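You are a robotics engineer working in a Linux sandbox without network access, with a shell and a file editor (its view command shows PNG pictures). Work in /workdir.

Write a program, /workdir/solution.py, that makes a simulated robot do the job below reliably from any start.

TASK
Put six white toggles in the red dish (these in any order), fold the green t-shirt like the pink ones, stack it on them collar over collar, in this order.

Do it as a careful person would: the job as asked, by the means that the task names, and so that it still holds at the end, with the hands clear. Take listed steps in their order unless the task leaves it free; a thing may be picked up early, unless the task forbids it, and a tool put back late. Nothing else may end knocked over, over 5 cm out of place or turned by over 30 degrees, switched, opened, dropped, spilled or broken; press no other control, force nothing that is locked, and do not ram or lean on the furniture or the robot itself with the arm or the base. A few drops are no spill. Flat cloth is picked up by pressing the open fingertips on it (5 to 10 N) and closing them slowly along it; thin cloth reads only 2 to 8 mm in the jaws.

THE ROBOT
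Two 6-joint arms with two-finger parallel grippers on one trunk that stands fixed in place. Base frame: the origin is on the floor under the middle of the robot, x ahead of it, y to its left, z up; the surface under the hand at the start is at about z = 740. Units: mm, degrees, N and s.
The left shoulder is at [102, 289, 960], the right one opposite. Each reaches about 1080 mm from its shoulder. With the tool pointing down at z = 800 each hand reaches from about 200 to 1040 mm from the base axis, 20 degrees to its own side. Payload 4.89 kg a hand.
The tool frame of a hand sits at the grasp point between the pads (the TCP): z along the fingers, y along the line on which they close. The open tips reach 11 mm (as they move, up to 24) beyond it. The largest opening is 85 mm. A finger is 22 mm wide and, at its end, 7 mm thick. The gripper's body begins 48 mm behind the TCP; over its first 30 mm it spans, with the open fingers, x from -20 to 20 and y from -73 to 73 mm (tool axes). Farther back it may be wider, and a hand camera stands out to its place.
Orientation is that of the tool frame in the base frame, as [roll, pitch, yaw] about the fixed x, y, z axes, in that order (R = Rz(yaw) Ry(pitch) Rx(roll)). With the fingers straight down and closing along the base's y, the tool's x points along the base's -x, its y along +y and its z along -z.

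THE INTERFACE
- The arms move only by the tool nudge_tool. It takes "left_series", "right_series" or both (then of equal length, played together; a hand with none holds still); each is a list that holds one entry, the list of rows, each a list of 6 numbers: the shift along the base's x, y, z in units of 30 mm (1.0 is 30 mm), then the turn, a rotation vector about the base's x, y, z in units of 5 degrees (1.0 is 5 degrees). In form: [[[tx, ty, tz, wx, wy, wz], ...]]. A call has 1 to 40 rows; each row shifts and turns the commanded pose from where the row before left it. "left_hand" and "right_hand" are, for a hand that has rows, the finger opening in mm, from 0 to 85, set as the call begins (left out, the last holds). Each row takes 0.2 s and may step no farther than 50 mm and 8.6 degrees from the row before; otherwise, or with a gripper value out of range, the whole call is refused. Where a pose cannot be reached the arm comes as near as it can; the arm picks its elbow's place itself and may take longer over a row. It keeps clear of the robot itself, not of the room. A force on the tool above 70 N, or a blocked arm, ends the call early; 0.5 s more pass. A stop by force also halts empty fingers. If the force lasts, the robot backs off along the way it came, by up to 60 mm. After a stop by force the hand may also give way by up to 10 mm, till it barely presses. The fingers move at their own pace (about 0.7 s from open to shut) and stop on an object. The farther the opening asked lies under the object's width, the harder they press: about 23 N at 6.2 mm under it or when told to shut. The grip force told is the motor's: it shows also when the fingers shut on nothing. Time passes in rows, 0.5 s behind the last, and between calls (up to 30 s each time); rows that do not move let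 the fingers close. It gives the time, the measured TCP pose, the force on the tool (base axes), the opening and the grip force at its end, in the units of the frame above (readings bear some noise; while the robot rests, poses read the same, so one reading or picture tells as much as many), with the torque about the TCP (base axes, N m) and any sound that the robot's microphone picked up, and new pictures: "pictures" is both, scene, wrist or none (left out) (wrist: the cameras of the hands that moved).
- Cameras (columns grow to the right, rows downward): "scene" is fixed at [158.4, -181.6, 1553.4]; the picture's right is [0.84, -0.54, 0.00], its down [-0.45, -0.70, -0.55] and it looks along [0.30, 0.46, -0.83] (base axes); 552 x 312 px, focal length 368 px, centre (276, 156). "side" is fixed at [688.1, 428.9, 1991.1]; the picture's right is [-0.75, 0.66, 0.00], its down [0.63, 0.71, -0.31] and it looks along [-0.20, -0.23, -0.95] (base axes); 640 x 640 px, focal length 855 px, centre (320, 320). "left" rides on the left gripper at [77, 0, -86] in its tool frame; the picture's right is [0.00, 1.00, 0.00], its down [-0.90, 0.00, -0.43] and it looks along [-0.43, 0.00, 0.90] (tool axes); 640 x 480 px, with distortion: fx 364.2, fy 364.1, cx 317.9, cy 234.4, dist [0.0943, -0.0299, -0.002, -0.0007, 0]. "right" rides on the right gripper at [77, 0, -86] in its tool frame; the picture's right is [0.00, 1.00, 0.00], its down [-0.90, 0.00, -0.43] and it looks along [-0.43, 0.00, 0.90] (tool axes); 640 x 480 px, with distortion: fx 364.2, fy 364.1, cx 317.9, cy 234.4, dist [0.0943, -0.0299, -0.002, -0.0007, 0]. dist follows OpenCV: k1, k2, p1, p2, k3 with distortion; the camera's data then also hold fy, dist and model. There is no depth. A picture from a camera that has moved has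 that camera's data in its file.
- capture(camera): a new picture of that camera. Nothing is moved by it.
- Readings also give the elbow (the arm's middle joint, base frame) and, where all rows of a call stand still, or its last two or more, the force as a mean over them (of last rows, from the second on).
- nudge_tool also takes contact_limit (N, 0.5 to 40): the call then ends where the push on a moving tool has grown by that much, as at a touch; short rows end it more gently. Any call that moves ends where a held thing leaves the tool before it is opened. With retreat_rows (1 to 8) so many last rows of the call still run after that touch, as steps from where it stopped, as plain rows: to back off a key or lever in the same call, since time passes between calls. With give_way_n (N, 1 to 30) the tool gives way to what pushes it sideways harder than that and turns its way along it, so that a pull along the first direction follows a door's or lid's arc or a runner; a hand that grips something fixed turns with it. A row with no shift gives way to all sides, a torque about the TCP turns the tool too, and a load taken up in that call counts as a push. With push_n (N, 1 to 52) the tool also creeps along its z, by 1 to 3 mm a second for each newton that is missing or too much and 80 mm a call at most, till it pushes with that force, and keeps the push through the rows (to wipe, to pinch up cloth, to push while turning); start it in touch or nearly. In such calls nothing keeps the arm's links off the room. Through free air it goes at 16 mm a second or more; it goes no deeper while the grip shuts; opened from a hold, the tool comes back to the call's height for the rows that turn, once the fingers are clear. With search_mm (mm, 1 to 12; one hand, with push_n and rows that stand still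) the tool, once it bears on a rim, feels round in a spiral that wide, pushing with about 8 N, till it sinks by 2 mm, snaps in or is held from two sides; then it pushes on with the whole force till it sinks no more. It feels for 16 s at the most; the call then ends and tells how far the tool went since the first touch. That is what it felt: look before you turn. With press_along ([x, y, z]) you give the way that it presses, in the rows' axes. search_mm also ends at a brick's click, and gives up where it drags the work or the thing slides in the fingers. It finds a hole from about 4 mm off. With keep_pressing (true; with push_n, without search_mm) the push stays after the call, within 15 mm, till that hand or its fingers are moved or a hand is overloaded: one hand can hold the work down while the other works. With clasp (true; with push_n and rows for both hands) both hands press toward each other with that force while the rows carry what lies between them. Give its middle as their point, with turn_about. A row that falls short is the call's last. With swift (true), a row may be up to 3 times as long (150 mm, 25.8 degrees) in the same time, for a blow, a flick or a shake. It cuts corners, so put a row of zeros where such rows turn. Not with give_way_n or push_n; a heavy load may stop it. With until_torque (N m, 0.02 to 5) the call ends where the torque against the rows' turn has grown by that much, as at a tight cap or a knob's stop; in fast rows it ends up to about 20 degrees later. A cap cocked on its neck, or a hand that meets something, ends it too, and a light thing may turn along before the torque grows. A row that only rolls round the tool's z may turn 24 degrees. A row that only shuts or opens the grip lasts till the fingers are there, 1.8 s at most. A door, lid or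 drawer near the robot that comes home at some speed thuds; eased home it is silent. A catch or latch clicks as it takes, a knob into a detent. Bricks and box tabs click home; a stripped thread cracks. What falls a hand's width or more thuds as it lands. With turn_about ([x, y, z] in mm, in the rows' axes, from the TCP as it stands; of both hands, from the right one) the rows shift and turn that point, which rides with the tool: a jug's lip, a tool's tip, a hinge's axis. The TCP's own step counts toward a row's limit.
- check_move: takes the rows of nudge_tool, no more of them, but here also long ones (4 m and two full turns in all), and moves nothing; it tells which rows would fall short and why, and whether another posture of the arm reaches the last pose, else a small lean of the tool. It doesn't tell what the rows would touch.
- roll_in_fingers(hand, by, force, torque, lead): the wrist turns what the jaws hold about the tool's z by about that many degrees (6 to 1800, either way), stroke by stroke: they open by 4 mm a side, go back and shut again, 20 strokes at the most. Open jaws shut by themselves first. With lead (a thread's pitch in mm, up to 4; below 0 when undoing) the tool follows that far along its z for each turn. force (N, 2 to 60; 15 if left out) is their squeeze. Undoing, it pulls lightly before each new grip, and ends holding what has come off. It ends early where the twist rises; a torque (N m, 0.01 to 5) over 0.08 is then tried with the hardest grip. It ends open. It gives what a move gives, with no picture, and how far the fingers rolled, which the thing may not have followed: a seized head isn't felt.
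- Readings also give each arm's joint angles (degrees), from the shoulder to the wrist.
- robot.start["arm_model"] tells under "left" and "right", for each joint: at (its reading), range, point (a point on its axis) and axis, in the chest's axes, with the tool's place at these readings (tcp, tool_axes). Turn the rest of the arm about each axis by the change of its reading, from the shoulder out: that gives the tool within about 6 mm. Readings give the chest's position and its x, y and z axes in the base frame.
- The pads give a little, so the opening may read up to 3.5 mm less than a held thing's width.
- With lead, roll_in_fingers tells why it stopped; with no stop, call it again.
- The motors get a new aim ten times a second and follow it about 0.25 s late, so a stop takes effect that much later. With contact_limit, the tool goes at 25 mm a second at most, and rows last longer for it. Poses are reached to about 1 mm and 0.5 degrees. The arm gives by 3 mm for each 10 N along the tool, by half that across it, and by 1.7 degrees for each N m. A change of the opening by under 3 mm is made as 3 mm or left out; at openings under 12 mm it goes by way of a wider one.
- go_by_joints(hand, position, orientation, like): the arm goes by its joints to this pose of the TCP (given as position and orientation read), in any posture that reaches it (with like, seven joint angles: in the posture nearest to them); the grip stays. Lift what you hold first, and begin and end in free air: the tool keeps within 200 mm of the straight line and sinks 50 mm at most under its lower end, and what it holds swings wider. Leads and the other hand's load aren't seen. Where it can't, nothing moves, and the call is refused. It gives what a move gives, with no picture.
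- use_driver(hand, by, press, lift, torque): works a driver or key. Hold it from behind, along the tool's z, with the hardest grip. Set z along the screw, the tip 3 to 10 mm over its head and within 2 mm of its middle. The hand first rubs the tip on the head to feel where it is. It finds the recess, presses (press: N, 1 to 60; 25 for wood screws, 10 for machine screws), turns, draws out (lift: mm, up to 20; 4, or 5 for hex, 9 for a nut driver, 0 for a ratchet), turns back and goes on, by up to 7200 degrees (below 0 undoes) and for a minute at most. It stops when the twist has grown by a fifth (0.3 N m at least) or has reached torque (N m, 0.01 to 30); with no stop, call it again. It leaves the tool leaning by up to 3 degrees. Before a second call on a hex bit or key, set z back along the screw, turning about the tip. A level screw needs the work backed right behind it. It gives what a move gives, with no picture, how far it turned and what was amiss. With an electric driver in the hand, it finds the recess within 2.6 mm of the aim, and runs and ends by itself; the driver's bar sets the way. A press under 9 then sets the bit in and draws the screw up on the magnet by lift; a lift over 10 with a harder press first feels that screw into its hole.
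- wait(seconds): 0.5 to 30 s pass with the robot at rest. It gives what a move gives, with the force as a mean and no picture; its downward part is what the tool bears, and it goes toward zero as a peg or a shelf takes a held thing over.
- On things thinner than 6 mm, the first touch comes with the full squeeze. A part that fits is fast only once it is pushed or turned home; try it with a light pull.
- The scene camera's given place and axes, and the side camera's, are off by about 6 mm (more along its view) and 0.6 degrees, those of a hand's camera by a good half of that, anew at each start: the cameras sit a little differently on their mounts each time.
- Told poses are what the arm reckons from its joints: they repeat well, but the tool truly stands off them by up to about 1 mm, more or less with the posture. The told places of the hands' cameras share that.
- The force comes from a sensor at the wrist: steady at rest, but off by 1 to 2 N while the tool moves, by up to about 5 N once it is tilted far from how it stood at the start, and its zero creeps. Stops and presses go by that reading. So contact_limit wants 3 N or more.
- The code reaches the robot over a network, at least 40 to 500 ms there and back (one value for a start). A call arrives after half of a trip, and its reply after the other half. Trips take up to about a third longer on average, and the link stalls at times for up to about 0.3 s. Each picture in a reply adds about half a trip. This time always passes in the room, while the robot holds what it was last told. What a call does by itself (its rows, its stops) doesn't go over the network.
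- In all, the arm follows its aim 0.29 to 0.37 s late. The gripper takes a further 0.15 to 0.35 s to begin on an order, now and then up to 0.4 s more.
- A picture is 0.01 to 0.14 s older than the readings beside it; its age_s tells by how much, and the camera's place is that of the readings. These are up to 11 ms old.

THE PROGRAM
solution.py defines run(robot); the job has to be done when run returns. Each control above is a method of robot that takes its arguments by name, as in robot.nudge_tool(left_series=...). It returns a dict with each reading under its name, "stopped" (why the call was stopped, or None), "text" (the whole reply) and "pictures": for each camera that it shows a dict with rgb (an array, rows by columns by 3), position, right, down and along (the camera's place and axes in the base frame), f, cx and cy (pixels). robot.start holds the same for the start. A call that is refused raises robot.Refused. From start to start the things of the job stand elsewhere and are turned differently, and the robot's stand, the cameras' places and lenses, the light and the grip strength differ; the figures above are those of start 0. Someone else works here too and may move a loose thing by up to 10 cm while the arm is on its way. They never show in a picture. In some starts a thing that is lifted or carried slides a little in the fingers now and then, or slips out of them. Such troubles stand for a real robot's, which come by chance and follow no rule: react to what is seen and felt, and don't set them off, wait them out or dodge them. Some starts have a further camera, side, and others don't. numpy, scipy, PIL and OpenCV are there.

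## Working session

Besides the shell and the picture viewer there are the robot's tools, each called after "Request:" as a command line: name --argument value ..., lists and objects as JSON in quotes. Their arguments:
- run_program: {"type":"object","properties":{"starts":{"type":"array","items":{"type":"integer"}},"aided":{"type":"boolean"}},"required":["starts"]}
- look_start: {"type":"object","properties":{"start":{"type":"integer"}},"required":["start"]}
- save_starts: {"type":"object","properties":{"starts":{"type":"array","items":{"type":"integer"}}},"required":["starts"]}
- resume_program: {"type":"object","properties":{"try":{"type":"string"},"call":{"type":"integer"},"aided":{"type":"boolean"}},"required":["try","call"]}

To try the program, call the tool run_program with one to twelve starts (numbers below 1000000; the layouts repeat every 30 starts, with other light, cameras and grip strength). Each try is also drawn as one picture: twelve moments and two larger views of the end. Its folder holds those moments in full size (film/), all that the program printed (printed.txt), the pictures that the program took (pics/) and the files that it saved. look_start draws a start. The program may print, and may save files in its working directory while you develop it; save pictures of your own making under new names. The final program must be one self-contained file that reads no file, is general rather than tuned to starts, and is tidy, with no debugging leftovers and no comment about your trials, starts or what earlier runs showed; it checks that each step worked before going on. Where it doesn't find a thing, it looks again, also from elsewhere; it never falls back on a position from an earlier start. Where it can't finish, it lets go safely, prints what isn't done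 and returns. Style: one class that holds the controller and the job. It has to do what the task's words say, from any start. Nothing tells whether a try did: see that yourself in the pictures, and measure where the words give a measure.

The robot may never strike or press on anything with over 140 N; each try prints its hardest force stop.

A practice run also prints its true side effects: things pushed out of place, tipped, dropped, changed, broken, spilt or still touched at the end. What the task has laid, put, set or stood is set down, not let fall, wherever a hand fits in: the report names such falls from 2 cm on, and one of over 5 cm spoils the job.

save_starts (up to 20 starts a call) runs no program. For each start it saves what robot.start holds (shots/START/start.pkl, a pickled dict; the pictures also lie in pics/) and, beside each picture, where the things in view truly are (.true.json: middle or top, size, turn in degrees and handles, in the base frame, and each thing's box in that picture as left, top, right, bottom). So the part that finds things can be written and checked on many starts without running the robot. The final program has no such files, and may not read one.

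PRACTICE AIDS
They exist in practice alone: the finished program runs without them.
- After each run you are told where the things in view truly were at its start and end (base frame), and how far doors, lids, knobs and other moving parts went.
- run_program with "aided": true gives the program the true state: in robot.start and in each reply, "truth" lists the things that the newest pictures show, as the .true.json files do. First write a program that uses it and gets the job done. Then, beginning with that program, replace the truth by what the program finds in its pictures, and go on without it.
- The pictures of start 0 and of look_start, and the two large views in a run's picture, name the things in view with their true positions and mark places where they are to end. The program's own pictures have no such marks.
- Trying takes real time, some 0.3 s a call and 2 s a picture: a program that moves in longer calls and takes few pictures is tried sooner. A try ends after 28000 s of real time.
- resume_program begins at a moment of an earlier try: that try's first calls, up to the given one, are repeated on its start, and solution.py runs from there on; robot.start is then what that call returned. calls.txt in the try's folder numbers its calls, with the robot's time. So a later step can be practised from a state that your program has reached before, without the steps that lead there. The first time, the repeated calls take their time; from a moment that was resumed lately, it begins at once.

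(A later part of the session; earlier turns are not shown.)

View /tmp/m1.png

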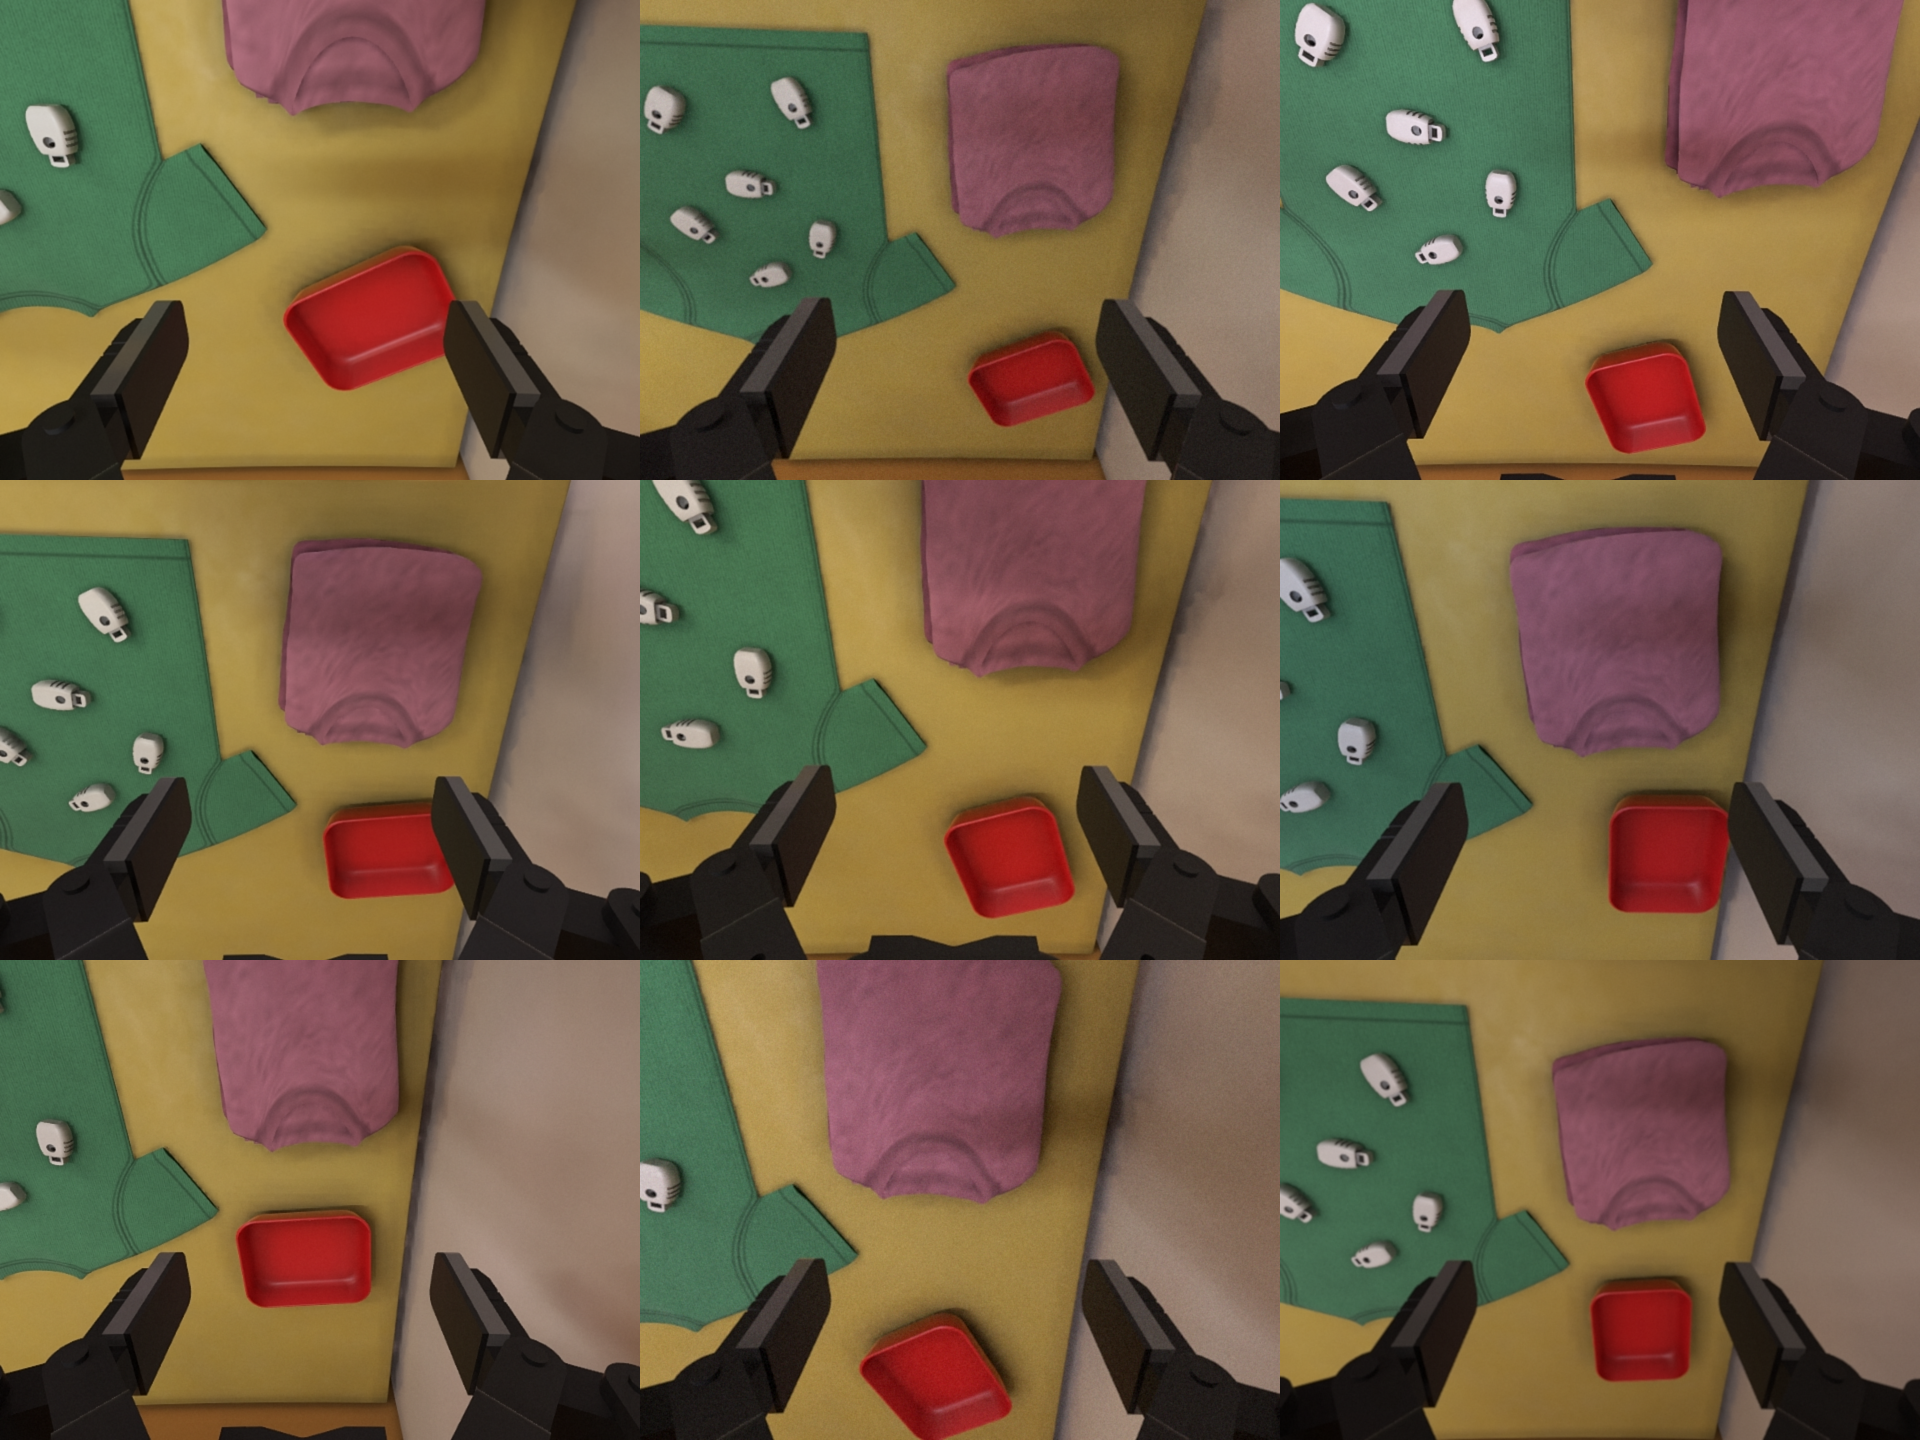

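View /tmp/m2.png

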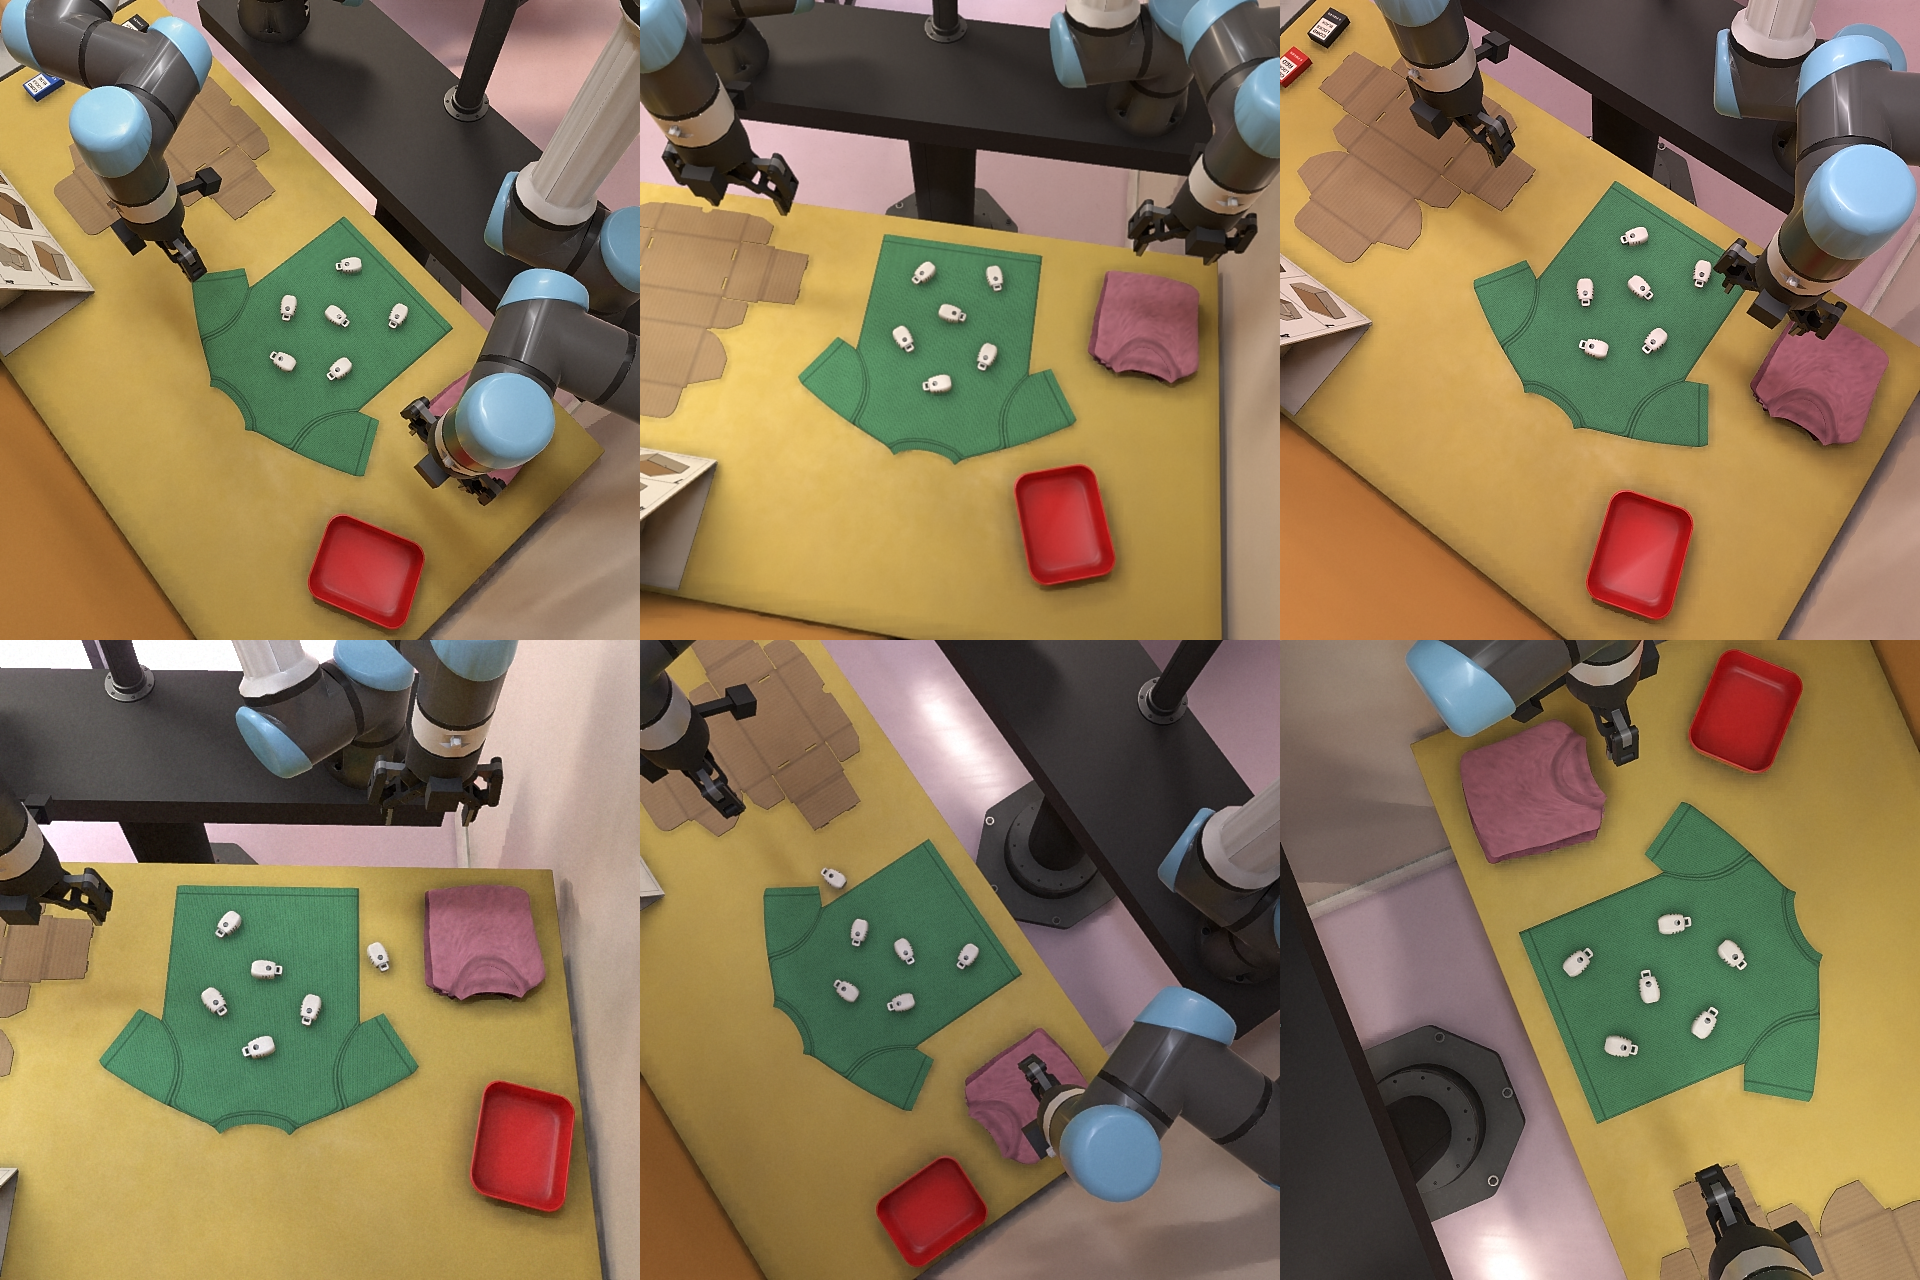

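```bash
mkdir -p /workdir/dev && cd /workdir/dev && cat > lib.py <<'EOF'
import time
import numpy as np, cv2
from scipy.spatial.transform import Rotation as Rot

DOWN = np.diag([-1.0, 1.0, -1.0])
def Rz(d): return Rot.from_euler('z', d, degrees=True).as_matrix()
def Rv(v, d): 
    v=np.array(v,float); return Rot.from_rotvec(v/np.linalg.norm(v)*np.radians(d)).as_matrix()
def down(yaw=0): return Rz(yaw) @ DOWN

class Dev:
    def __init__(s, robot):
        s.r = robot; s.st = robot.start; s.n = 0; s.t0=time.time()
    def pose(s, h):
        return np.array(s.st[h+'_position'], float), Rot.from_euler('xyz', s.st[h+'_orientation'], degrees=True).as_matrix()
    def rows(s, h, wps, step=30., turn=8.):
        p, R = s.pose(h); out = []
        for w in wps:
            q = np.array(w[0], float); Q = w[1] if len(w) > 1 and w[1] is not None else R
            st = w[2] if len(w) > 2 else step
            rv = np.degrees(Rot.from_matrix(Q @ R.T).as_rotvec())
            n = max(1, int(np.ceil(max(np.linalg.norm(q-p)/st, np.linalg.norm(rv)/turn)-1e-6)))
            out += [list((q-p)/n/30) + list(rv/n/5)] * n
            p, R = q, Q
        return [[float(x) for x in r] for r in out]
    def log(s, h, tag=''):
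        t = s.st
        print(f"[{tag}] t={t['clock']} {h} p={t[h+'_position']} o={t[h+'_orientation']} F={t[h+'_contact_force']} w={t[h+'_width']} g={t[h+'_gripper_force']} stop={t['stopped']}", flush=True)
    def play(s, h, rows, hand=None, **kw):
        for i in range(0, len(rows), 40):
            a = {h+'_series': [rows[i:i+40]]}
            if hand is not None: a[h+'_hand'] = hand
            s.st = s.r.nudge_tool(**a, **kw)
            if s.st['stopped']: break
        return s.st
    def go(s, h, wps, hand=None, step=30., turn=8., tag='', **kw):
        s.play(h, s.rows(h, wps, step, turn), hand, **kw)
        s.log(h, tag); return s.st
    def go2(s, wl, wr, hl=None, hr=None, tag='', **kw):
        """wl, wr: equal-length lists of poses, one row each."""
        rl = s.rows('left', wl, 1e9, 1e9); rr = s.rows('right', wr, 1e9, 1e9)
        for i in range(0, len(rl), 40):
            a = dict(left_series=[rl[i:i+40]], right_series=[rr[i:i+40]])
            if hl is not None: a['left_hand'] = hl
            if hr is not None: a['right_hand'] = hr
            s.st = s.r.nudge_tool(**a, **kw)
            if s.st['stopped']: break
        s.log('left', tag); s.log('right', tag)
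    def grip(s, h, w, n=1, tag='grip', **kw):
        s.play(h, [[0.]*6]*n, w, **kw); s.log(h, tag); return s.st
    def cap(s, cam):
        r = s.r.capture(camera=cam); s.last = r
        return r['pictures'][cam]
    def truth(s, name, src=None):
        return [t for t in (src or s.last).get('truth', []) if name in t['name']]
EOF
cat > e1.py <<'EOF'
def run(robot):
    d = Dev(robot); d.last = robot.start
    print(type(robot.start['truth']))
    tg = d.truth('toggle'); dish = d.truth('dish')[0]
    print(len(tg), dish)
    d.go('right', [((450,-300,1050), down(0))], step=45)
    c = np.array(dish['centre'][:2]); A = Rz(dish['yaw'])[:2,:2]
    k=0
    for t in tg:
        yaw = (t['yaw']+90+90) % 180 - 90
        p = np.array(t['centre'])
        d.go('left', [((p[0],p[1],850), down(yaw)), ((p[0],p[1],769), None, 25)], hand=50, step=48)
        d.grip('left', 20)
        slot = c + A @ np.array([(-28,28)[k%2]*1.1, (-34,0,34)[k//2]]); k+=1
        yd = (dish['yaw']+90)%180-90
        d.go('left', [((p[0],p[1],850), None), ((slot[0],slot[1],850), down(yd)), ((slot[0],slot[1],780),None,25)], step=48)
        d.go('left', [((slot[0],slot[1],760),None,3)], contact_limit=4)
        d.grip('left', 36)
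        d.go('left', [((slot[0],slot[1],850),None)])
    d.cap('left'); d.cap('side')
    d.go('left', [((400,110,1150), down(0))], step=48, hand=85)
    d.cap('left'); print(d.last['truth'])
    print(d.last.keys())
EOF
cat lib.py e1.py > ../solution.py
```

```text
(no output)
```

Request:
run_program --starts '[0]' --aided true

```text
start 0: the program ran to its end; ended at 103 s after 41 calls; force stops 0; side effects: white toggle was let fall 5 cm into its place; white toggle was let fall 3 cm into its place; picture: runs/003_start0/film.png
truly, at the start (base frame, mm): white toggle middle [515.0, 110.0, 752.0], turned -160.0 degrees; red dish middle [621.0, 434.0, 757.0], turned -89.0 degrees; white toggle middle [445.0, 40.0, 752.0], turned -50.0 degrees; white toggle middle [309.0, 50.0, 752.0], turned -131.0 degrees; white toggle middle [301.0, 175.0, 752.0], turned -87.0 degrees; white toggle middle [464.0, 182.0, 752.0], turned -108.0 degrees; white toggle middle [385.0, 115.0, 752.0], turned -10.0 degrees; green t-shirt middle [445.0, 110.0, 742.0], its own corners (two of the hem, then the upper outer ends) [[240.0, -41.0, 742.0], [240.0, 261.0, 743.0], [546.0, 340.0, 743.0], [546.0, -120.0, 743.0]], the middle of its top edge [625.0, 110.0, 742.0], 100% lying open; folded pink t-shirt middle [353.0, 443.0, 770.0], turned -82.0 degrees; folded pink t-shirt middle [348.0, 439.0, 750.0], turned -84.0 degrees; brown mailer left lid wing middle [530.0, -290.0, 741.0], turned to 0.0 degrees (shut 90.0, open 0.0); brown mailer left inner wall middle [355.0, -201.0, 741.0], turned to 0.0 degrees (shut 90.0, open 0.0); brown mailer left back ear middle [442.0, -280.0, 741.0], turned to 0.0 degrees (shut 90.0, open 0.0); brown mailer left wall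 top middle [355.0, -235.0, 741.0], turned to 0.0 degrees (shut 90.0, open 0.0); brown mailer left outer wall middle [355.0, -270.0, 741.0], turned to -0.0 degrees (shut 90.0, open 0.0); brown mailer lid middle [529.0, -390.0, 741.0], turned to -0.0 degrees (shut 90.0, open 0.0)
truly, at the end (base frame, mm): white toggle middle [596.0, 444.0, 753.0], turned -170.0 degrees; red dish middle [626.0, 433.0, 757.0], turned -90.0 degrees; white toggle middle [593.0, 395.0, 753.0], turned -178.0 degrees; white toggle middle [625.0, 442.0, 753.0], turned -179.0 degrees; white toggle middle [632.0, 392.0, 753.0], turned -175.0 degrees; white toggle middle [658.0, 442.0, 754.0], turned 173.0 degrees; white toggle middle [669.0, 397.0, 756.0], turned -175.0 degrees; green t-shirt middle [445.0, 110.0, 742.0], its own corners (two of the hem, then the upper outer ends) [[240.0, -41.0, 742.0], [240.0, 261.0, 743.0], [546.0, 340.0, 743.0], [546.0, -120.0, 743.0]], the middle of its top edge [625.0, 110.0, 742.0], 100% lying open; brown mailer left back ear middle [442.0, -280.0, 741.0], turned to 0.0 degrees (shut 90.0, open 0.0); brown mailer left lid wing middle [530.0, -290.0, 741.0], turned to 0.0 degrees (shut 90.0, open 0.0); brown mailer back wall middle [443.0, -390.0, 741.0], turned to -0.0 degrees (shut 90.0, open 0.0); brown mailer left outer wall middle [355.0, -270.0, 741.0], turned to -0.0 degrees (shut 90.0, open 0.0); brown mailer left wall top middle [355.0, -235.0, 741.0], turned to 0.0 degrees (shut 90.0, open 0.0); brown mailer lid middle [529.0, -390.0, 741.0], turned to -0.0 degrees (shut 90.0, open 0.0); brown mailer middle [355.0, -390.0, 741.0], turned -90.0 degrees; brown mailer left inner wall middle [355.0, -201.0, 741.0], turned to 0.0 degrees (shut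 90.0, open 0.0)
truly, parts that move: brown mailer left lid wing turns from 90 (shut) to 0 (open) degrees: 0 at the start, 0 to 0 on the way, 0 at the end; brown mailer left inner wall turns from 90 (shut) to 0 (open) degrees: 0 at the start, 0 to 0 on the way, 0 at the end; brown mailer left back ear turns from 90 (shut) to 0 (open) degrees: 0 at the start, 0 to 0 on the way, 0 at the end; brown mailer left wall top turns from 90 (shut) to 0 (open) degrees: 0 at the start, 0 to 0 on the way, 0 at the end; brown mailer left outer wall turns from 90 (shut) to 0 (open) degrees: -0 at the start, -0 to -0 on the way, -0 at the end; brown mailer lid turns from 90 (shut) to 0 (open) degrees: -0 at the start, -0 to -0 on the way, -0 at the end; brown mailer back wall turns from 90 (shut) to 0 (open) degrees: -0 at the start, -0 to -0 on the way, -0 at the end; brown mailer left front ear turns from 90 (shut) to 0 (open) degrees: -0 at the start, -0 to -0 on the way, -0 at the end
0, 442.0, 753.0], 'size': [29.0, 47.0, 18.0], 'yaw': -179.0, 'tilt': 0, 'foot_top_z': [744.0, 762.0]}, {'name': 'white toggle', 'centre': [632.0, 392.0, 753.0], 'size': [29.0, 47.0, 18.0], 'yaw': -175.0, 'tilt': 0, 'foot_top_z': [744.0, 762.0]}, {'name': 'white toggle', 'centre': [658.0, 442.0, 754.0], 'size': [29.0, 47.0, 18.0], 'yaw': 173.0, 'tilt': 9, 'foot_top_z': [741.0, 766.0]}, {'name': 'white toggle', 'centre': [669.0, 397.0, 756.0], 'size': [29.0, 47.0, 18.0], 'yaw': -175.0, 'tilt': 21, 'foot_top_z': [738.0, 775.0]}, {'name': 'green t-shirt', 'centre': [445.0, 110.0, 742.0], 'corners': [[546.0, -120.0, 743.0], [546.0, 340.0, 743.0], [240.0, 261.0, 743.0], [240.0, -41.0, 742.0]], 'top_z': 747.0, 'own_corners': [[240.0, -41.0, 742.0], [240.0, 261.0, 743.0], [546.0, 340.0, 743.0], [546.0, -120.0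, 743.0]], 'lies_open': 1.0, 'neck': [625.0, 110.0, 742.0]}, {'name': 'brown mailer left back ear', 'centre': [442.0, -280.0, 741.0], 'handles': [[438.0, -261.0, 741.0]], 'moves': 'turns', 'axis': [1.0, 0.0, 0.0], 'pivot': [444.0, -305.0, 741.0], 'now': 0.0, 'shut_open': [90.0, 0.0]}, {'name': 'brown mailer left lid wing', 'centre': [530.0, -290.0, 741.0], 'handles': [[541.0, -267.0, 741.0]], 'moves': 'turns', 'axis': [1.0, 0.0, 0.0], 'pivot': [528.0, -313.0, 741.0], 'now': 0.0, 'shut_open': [90.0, 0.0]}, {'name': 'brown mailer back wall', 'centre': [443.0, -390.0, 741.0], 'moves': 'turns', 'axis': [0.0, -1.0, 0.0], 'pivot': [411.0, -390.0, 741.0], 'now': -0.0, 'shut_open': [90.0, 0.0]}, {'name': 'brown mailer left outer wall', 'centre': [355.0, -270.0, 741.0], 'moves': 'turns', 'axis': [1.0, 0.0, 0.0], 'pivot': [355.0, -302.0, 741.0], 'now': -0.0, 'shut_open': [90.0, 0.0]}, {'name': 'brown mailer left wall top', 'centre': [355.0, -235.0, 741.0], 'moves': 'turns', 'axis': [1.0, 0.0, 0.0], 'pivot': [355.0, -239.0, 741.0], 'now': 0.0, 'shut_open': [90.0, 0.0]}, {'name': 'brown mailer lid', 'centre': [529.0, -390.0, 741.0], 'moves': 'turns', 'axis': [0.0, -1.0, 0.0], 'pivot': [474.0, -390.0, 741.0], 'now': -0.0, 'shut_open': [90.0, 0.0]}, {'name': 'brown mailer', 'centre': [355.0, -390.0, 741.0], 'size': [176.0, 113.0, 3.0], 'yaw': -90.0, 'tilt': 0, 'foot_top_z': [740.0, 743.0]}, {'name': 'brown mailer left inner wall', 'centre': [355.0, -201.0, 741.0], 'handles': [[355.0, -178.0, 741.0]], 'moves': 'turns', 'axis': [1.0, 0.0, 0.0], 'pivot': [355.0, -232.0, 741.0], 'now': 0.0, 'shut_open': [90.0, 0.0]}]
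dict_keys(['stopped', 'text', 'taken', 'truth', 'pictures'])
```

```bash
cd /workdir; ls runs/003_start0 runs/003_start0/*; cut -c1-200 runs/003_start0/printed.txt | head -50; cat runs/003_start0/calls.txt | cut -c1-150 | tail -8
```

```text
runs/003_start0/calls.txt
runs/003_start0/film.png
runs/003_start0/printed.txt
runs/003_start0/solution.py

runs/003_start0:
calls.txt
film
film.png
pics
printed.txt
solution.py

runs/003_start0/film:
00_0s.png
01_6s.png
02_22s.png
03_29s.png
04_43s.png
05_48s.png
06_62s.png
07_70s.png
08_80s.png
09_89s.png
10_103s.png
11_103s.png

runs/003_start0/pics:
000_left.json
000_left.png
000_right.json
000_right.png
000_scene.json
000_scene.png
000_side.json
000_side.png
052_left.json
052_left.png
053_side.json
053_side.png
056_left.json
056_left.png
<class 'list'>
6 {'name': 'red dish', 'centre': [621.0, 434.0, 757.0], 'size': [160.0, 130.0, 35.0], 'yaw': -89.0, 'tilt': 0, 'foot_top_z': [740.0, 775.0]}
[] t=2.2 right p=[449.3, -299.5, 1049.9] o=[179.8, 0.2, 180.0] F=[0.1, 0.2, 0.2] w=85.1 g=0.1 stop=None
[] t=5.6 left p=[515.0, 110.0, 769.9] o=[-179.8, 0.0, 109.9] F=[0.8, -0.5, 0.4] w=50.4 g=0.1 stop=None
[grip] t=7.6 left p=[514.9, 110.0, 769.8] o=[-179.9, 0.0, 109.9] F=[0.7, -0.2, 0.4] w=28.8 g=22.4 stop=None
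[] t=10.6 left p=[583.4, 449.0, 848.0] o=[179.9, 0.4, 91.6] F=[0.7, -1.2, 0.4] w=28.8 g=22.7 stop=stopped in row 12 (left hand): the arm was blocked (forearm on something outside); the commanded pose 
[] t=14.3 left p=[585.4, 438.6, 821.4] o=[179.8, 0.4, 91.2] F=[0.0, 0.2, -1.2] w=28.8 g=22.4 stop=stopped in row 13 (left hand): the arm was blocked (forearm on something outside); the commanded pose 
[grip] t=15.7 left p=[585.4, 438.2, 821.7] o=[179.8, 0.5, 91.2] F=[-0.1, -0.7, -0.6] w=36.1 g=0.1 stop=None
[] t=16.8 left p=[585.6, 448.5, 834.5] o=[179.7, 0.4, 91.2] F=[0.7, -1.0, -0.2] w=36.1 g=0.0 stop=stopped in row 2 (left hand): the arm was blocked; the commanded pose is now the measured one
[] t=21.8 left p=[444.5, 40.5, 768.5] o=[-180.0, 0.0, -140.2] F=[0.6, -0.5, 0.3] w=49.9 g=0.0 stop=None
[grip] t=24.1 left p=[444.4, 40.5, 768.6] o=[-180.0, 0.0, -140.2] F=[0.8, -0.8, 0.0] w=28.8 g=22.4 stop=None
[] t=29.2 left p=[588.2, 402.2, 781.4] o=[179.9, -0.3, 91.0] F=[-0.5, -1.4, 3.9] w=28.8 g=22.4 stop=None
[] t=30.5 left p=[588.4, 402.8, 779.6] o=[179.7, -0.3, 90.9] F=[0.3, -0.3, -0.1] w=28.8 g=22.7 stop=stopped in row 3 (left hand): the force on the tool changed by as much as was asked; the commanded p
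[grip] t=31.8 left p=[588.0, 401.7, 779.9] o=[180.0, 0.1, 91.0] F=[0.6, -0.6, -0.6] w=36.3 g=0.1 stop=None
[] t=33.2 left p=[586.6, 403.5, 850.4] o=[179.9, 0.1, 91.0] F=[0.1, -1.2, -0.3] w=36.3 g=0.1 stop=None
[] t=36.8 left p=[309.0, 48.9, 769.8] o=[180.0, 0.0, 138.9] F=[-0.1, -0.3, -0.1] w=50.4 g=0.0 stop=None
[grip] t=38.4 left p=[308.9, 49.0, 769.6] o=[180.0, 0.0, 138.9] F=[-0.1, -0.3, 0.4] w=28.8 g=19.1 stop=None
[] t=42.6 left p=[607.0, 434.4, 848.8] o=[-179.0, 0.5, 92.3] F=[0.1, -0.4, 0.4] w=28.8 g=18.8 stop=stopped in row 15 (left hand): the arm was blocked (forearm on something outside); the commanded pose
[] t=48.0 left p=[615.2, 436.6, 797.0] o=[-179.2, 0.4, 92.0] F=[0.4, -0.7, -0.2] w=28.8 g=19.0 stop=stopped in row 21 (left hand): the arm was blocked (forearm on something outside); the commanded pos
[grip] t=50.1 left p=[615.0, 436.3, 796.6] o=[-179.2, 0.4, 92.0] F=[-0.1, 0.0, -0.2] w=36.1 g=0.2 stop=None
[] t=51.4 left p=[617.1, 446.0, 820.2] o=[-179.4, 0.3, 91.7] F=[0.2, 0.3, -0.6] w=36.1 g=0.0 stop=stopped in row 3 (left hand): the arm was blocked; the commanded pose is now the measured one
[] t=55.3 left p=[300.4, 175.0, 768.5] o=[-179.7, 0.1, -177.3] F=[0.0, -0.7, 0.3] w=49.9 g=0.0 stop=None
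[grip] t=57.6 left p=[300.2, 175.0, 768.5] o=[-179.7, 0.1, -176.8] F=[0.5, -0.9, 0.6] w=28.8 g=22.3 stop=None
[] t=61.8 left p=[622.3, 403.4, 780.0] o=[179.9, -0.2, 90.9] F=[0.9, -0.6, 0.4] w=28.8 g=22.7 stop=None
[] t=62.9 left p=[622.1, 403.0, 779.2] o=[179.9, -0.3, 90.9] F=[1.1, -0.8, 1.2] w=28.8 g=22.5 stop=stopped in row 3 (left hand): the force on the tool changed by as much as was asked; the commanded po
[grip] t=65.0 left p=[622.0, 403.0, 779.2] o=[180.0, -0.3, 90.9] F=[1.2, -0.7, 0.6] w=36.3 g=0.1 stop=None
[] t=66.3 left p=[621.0, 403.7, 849.8] o=[180.0, 0.1, 90.9] F=[0.8, -0.3, -0.9] w=36.3 g=0.0 stop=None
[] t=69.7 left p=[464.3, 182.2, 769.4] o=[-179.9, -0.1, 161.9] F=[0.1, 0.0, -0.2] w=50.4 g=0.1 stop=None
[grip] t=71.1 left p=[464.3, 182.3, 769.2] o=[-179.9, -0.1, 161.9] F=[-0.5, -0.3, 0.3] w=28.8 g=19.2 stop=None
[] t=74.9 left p=[640.8, 432.0, 848.2] o=[-179.5, 0.3, 95.0] F=[0.0, -0.6, 0.0] w=28.8 g=18.5 stop=stopped in row 13 (left hand): the arm was blocked (forearm on something outside); the commanded pose
[] t=80.3 left p=[649.2, 432.7, 800.6] o=[-179.8, 0.2, 94.6] F=[0.5, -0.6, -0.6] w=28.8 g=19.1 stop=stopped in row 21 (left hand): the arm was blocked (forearm on something outside); the commanded pos
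[grip] t=81.7 left p=[649.3, 432.2, 800.7] o=[-179.8, 0.3, 94.5] F=[0.9, -0.1, -0.4] w=35.6 g=0.0 stop=None
[] t=82.8 left p=[651.6, 443.3, 818.9] o=[-179.8, 0.3, 94.5] F=[1.4, 0.0, 0.0] w=35.6 g=0.0 stop=stopped in row 2 (left hand): the arm was blocked; the commanded pose is now the measured one
[] t=88.5 left p=[384.5, 115.7, 769.1] o=[-179.9, -0.1, -100.1] F=[0.1, 0.4, -0.2] w=49.5 g=0.1 stop=None
[grip] t=90.1 left p=[384.4, 115.7, 769.2] o=[-179.9, -0.2, -100.1] F=[0.0, 0.7, -0.2] w=28.8 g=18.5 stop=None
[] t=96.3 left p=[659.5, 403.2, 790.8] o=[178.0, -0.4, 90.9] F=[5.3, -0.6, 22.2] w=28.8 g=19.2 stop=None
[] t=97.4 left p=[660.2, 403.3, 790.3] o=[177.5, -0.5, 90.7] F=[-0.8, -0.3, 3.4] w=28.8 g=18.2 stop=stopped in row 3 (left hand): the force on the tool changed by as much as was asked; the commanded p
[grip] t=98.8 left p=[660.7, 403.7, 790.9] o=[177.6, -0.4, 90.7] F=[-1.6, -0.5, 5.6] w=36.1 g=0.0 stop=None
[] t=100.0 left p=[655.0, 403.8, 849.2] o=[177.9, -0.3, 90.7] F=[0.3, -0.7, -0.2] w=36.1 g=0.0 stop=None
[] t=103.4 left p=[400.1, 110.1, 1150.3] o=[180.0, 0.0, 180.0] F=[0.9, -0.9, -0.6] w=84.7 g=0.0 stop=None
[{'name': 'white toggle', 'centre': [596.0, 444.0, 753.0], 'size': [29.0, 47.0, 18.0], 'yaw': -170.0, 'tilt': 0, 'foot_top_z': [744.0, 762.0]}, {'name': 'red dish', 'centre': [626.0, 433.0, 757.0], 's
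dict_keys(['stopped', 'text', 'taken', 'truth', 'pictures'])
34 96.3 s nudge_tool
35 97.4 s nudge_tool
36 98.8 s nudge_tool
37 100.0 s nudge_tool
38 100.0 s capture
39 100.1 s capture
40 103.4 s nudge_tool
41 103.4 s capture
```

View /workdir/runs/003_start0/film.png

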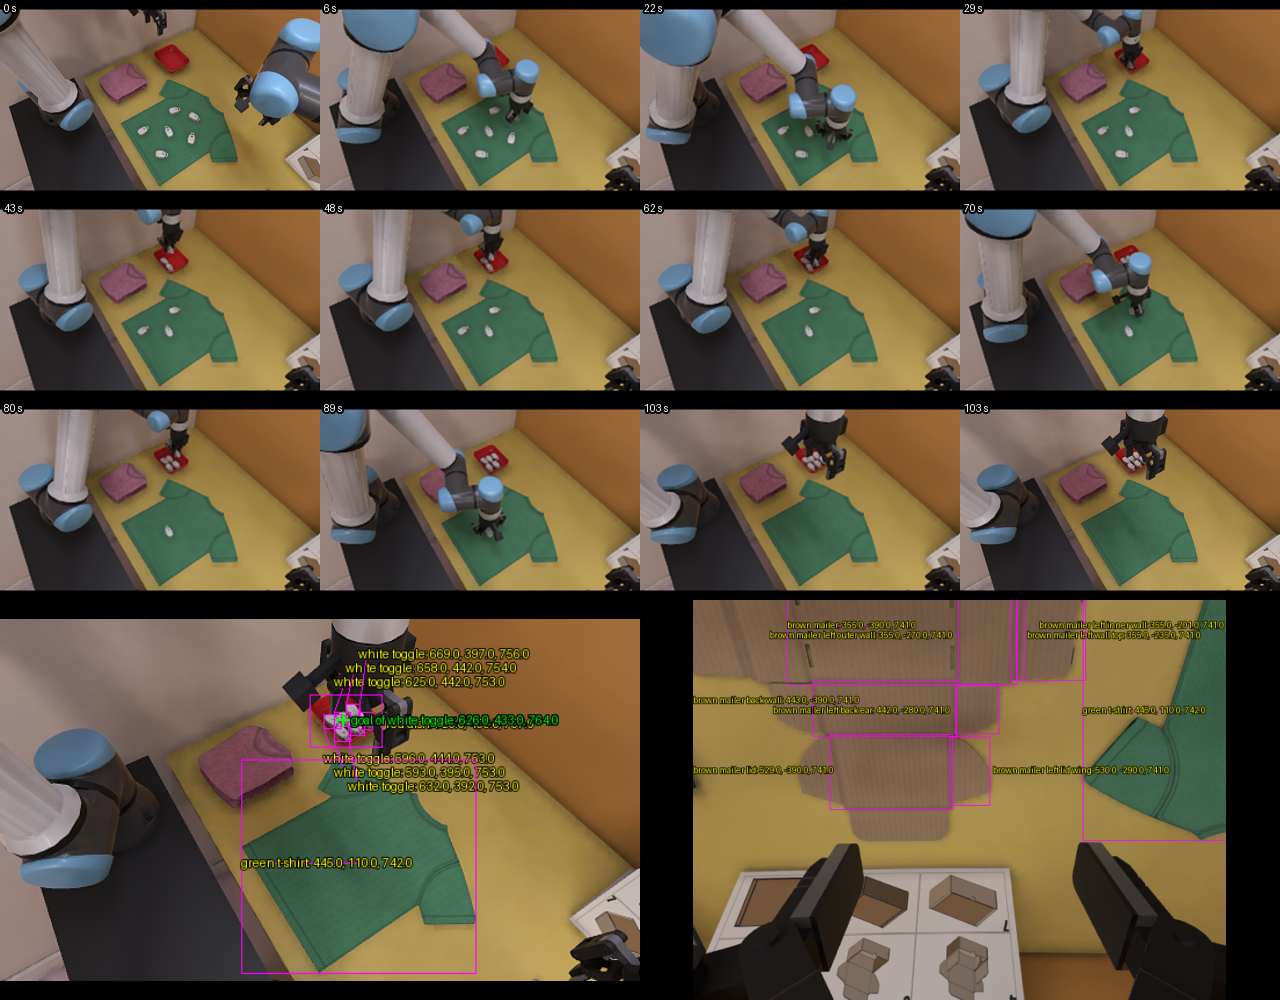

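```bash
cd /workdir/dev && cat > vis.py <<'EOF'
import numpy as np, cv2, json, pickle, glob
def load(png):
    c = json.load(open(png[:-4]+'.json')); c = {k:(np.array(v) if isinstance(v,list) else v) for k,v in c.items()}
    c['rgb'] = cv2.imread(png)[:,:,::-1].copy(); return c
def project(c, P):
    d = np.asarray(P,float) - c['position']
    z = d @ c['along']; zz=np.where(z>1,z,np.nan); x = d @ c['right']/zz; y = d @ c['down']/zz
    if 'dist' in c:
        k1,k2,p1,p2,k3 = c['dist']; r2 = x*x+y*y
        r2=np.where(r2<1.8,r2,np.nan)
        g = 1+k1*r2+k2*r2*r2+k3*r2**3
        x, y = x*g+2*p1*x*y+p2*(r2+2*x*x), y*g+p1*(r2+2*y*y)+2*p2*x*y
    return np.stack([c['f']*x+c['cx'], c.get('fy',c['f'])*y+c['cy']], -1)
def ray(c, uv):
    uv=np.asarray(uv,float).reshape(-1,1,2)
    K=np.array([[c['f'],0,c['cx']],[0,c.get('fy',c['f']),c['cy']],[0,0,1]])
    n=cv2.undistortPoints(uv,K,np.array(c.get('dist',np.zeros(5)),float)).reshape(-1,2)
    return n[:,:1]*c['right']+n[:,1:]*c['down']+c['along']
def hit(c, uv, z):
    d=ray(c,uv); return c['position']+d*((z-c['position'][2])/d[:,2:3])
def ortho(c, x0, x1, y0, y1, z=742, res=1.0, grid=50):
    """image: up = +x, left = +y"""
    X, Y = np.meshgrid(np.arange(x1, x0, -res), np.arange(y1, y0, -res), indexing='ij')
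    uv = np.nan_to_num(project(c, np.stack([X, Y, np.full_like(X, z,dtype=float)], -1)),nan=-9).astype(np.float32)
    im = cv2.remap(c['rgb'][:,:,::-1].copy(), uv[...,0], uv[...,1], cv2.INTER_CUBIC)
    if grid:
        for x in range(int(np.ceil(x0/grid))*grid, int(x1), grid):
            cv2.putText(im, str(x), (0,int((x1-x)/res)+3), 0, .35, (255,255,255))
            for y in range(int(np.ceil(y0/grid))*grid, int(y1), grid):
                cv2.circle(im, (int((y1-y)/res), int((x1-x)/res)), 1, (255,255,255), -1)
        for y in range(int(np.ceil(y0/grid))*grid, int(y1), grid):
            cv2.putText(im, str(y), (int((y1-y)/res)-10,10), 0, .35, (255,255,255))
    return im
def sheet(ims, cols, out):
    h=max(i.shape[0] for i in ims); w=max(i.shape[1] for i in ims)
    ims=[cv2.copyMakeBorder(i,0,h-i.shape[0],0,w-i.shape[1],0) for i in ims]
    while len(ims)%cols: ims.append(ims[0]*0)
    cv2.imwrite(out,np.vstack([np.hstack(ims[r:r+cols]) for r in range(0,len(ims),cols)]))
EOF
python3 -c "
from vis import *
a=ortho(load('../shots/5/pics/000_side.png'),250,1150,-400,750,740,1.3)
b=ortho(load('../shots/12/pics/000_side.png'),150,1050,-250,900,740,1.3)
sheet([a,b],2,'/tmp/m1.png')
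c=load('../shots/12/pics/000_side.png'); print(hit(c,[[465,800-640],[465,850-640]],0))
c=load('../shots/16/pics/000_side.png'); print(hit(c,[[1320-1280,915-640],[1440-1280,865-640]],0))
"
```

```text
[[-417.65674168  763.96839349    0.        ]
 [-242.37787545  754.34185425    0.        ]]
[[-62.79788365 594.46475915   0.        ]
 [266.58439458 596.08265563   0.        ]]
```

View /tmp/m1.png

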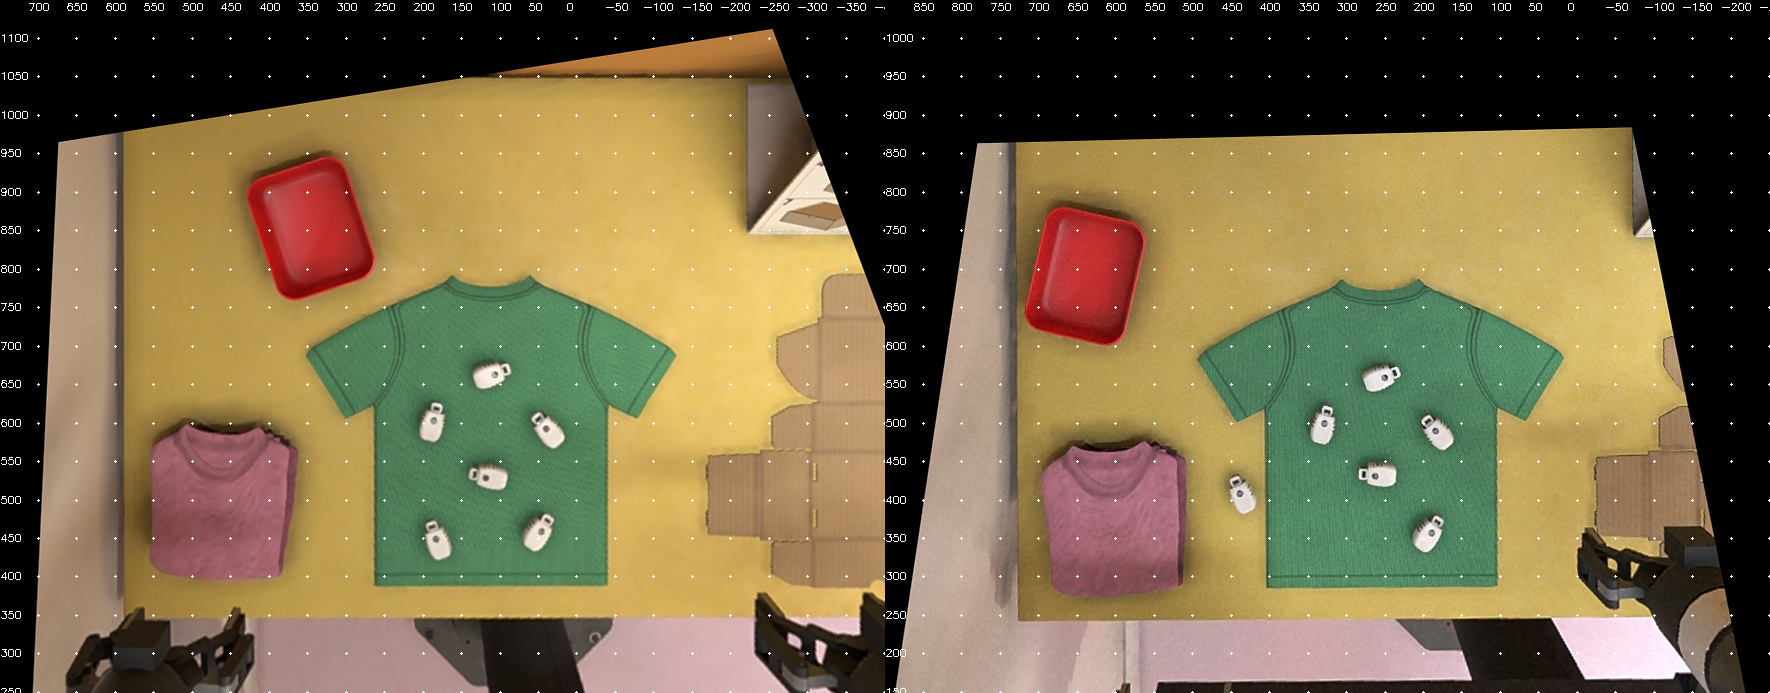

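```bash
cd /workdir/dev && cat > e2.py <<'EOF'
def run(robot):
    d = Dev(robot); d.last = robot.start
    d.go('left', [((450,250,900), Rv((1,0,0),-25)@down(-90))], step=45)
    h='right'
    P=np.array([400,-28.])
    d.go(h, [((P[0],P[1],850), down(0)), ((P[0],P[1],772),None,25)], hand=40, step=45)
    d.go(h, [((P[0],P[1],750),None,2)], contact_limit=4)
    d.grip(h, 40, n=3, push_n=7); print(d.st['text'])
    d.grip(h, 0, n=6, push_n=7); print(d.st['text'])
    d.cap('right'); d.cap('left')
    d.go(h, [((P[0],P[1]+10,800),None,10)])
    d.cap('right'); d.cap('left'); d.cap('side')
    d.go(h, [((P[0],P[1]+60,840),None,10)])
    d.cap('right'); d.cap('left'); d.cap('side'); print(d.truth('green'))
    d.go(h, [((P[0],P[1]+110,820),None,10),((P[0],P[1]+150,775),None,10)])
    d.cap('left')
    d.grip(h, 40, n=3)
    d.go(h, [((P[0],P[1]+150,850),None,10),((400,-200,1000),None,45)])
    d.cap('left'); d.cap('side'); print(d.truth('green'))
EOF
cat lib.py e2.py > ../solution.py
```

```text
(no output)
```

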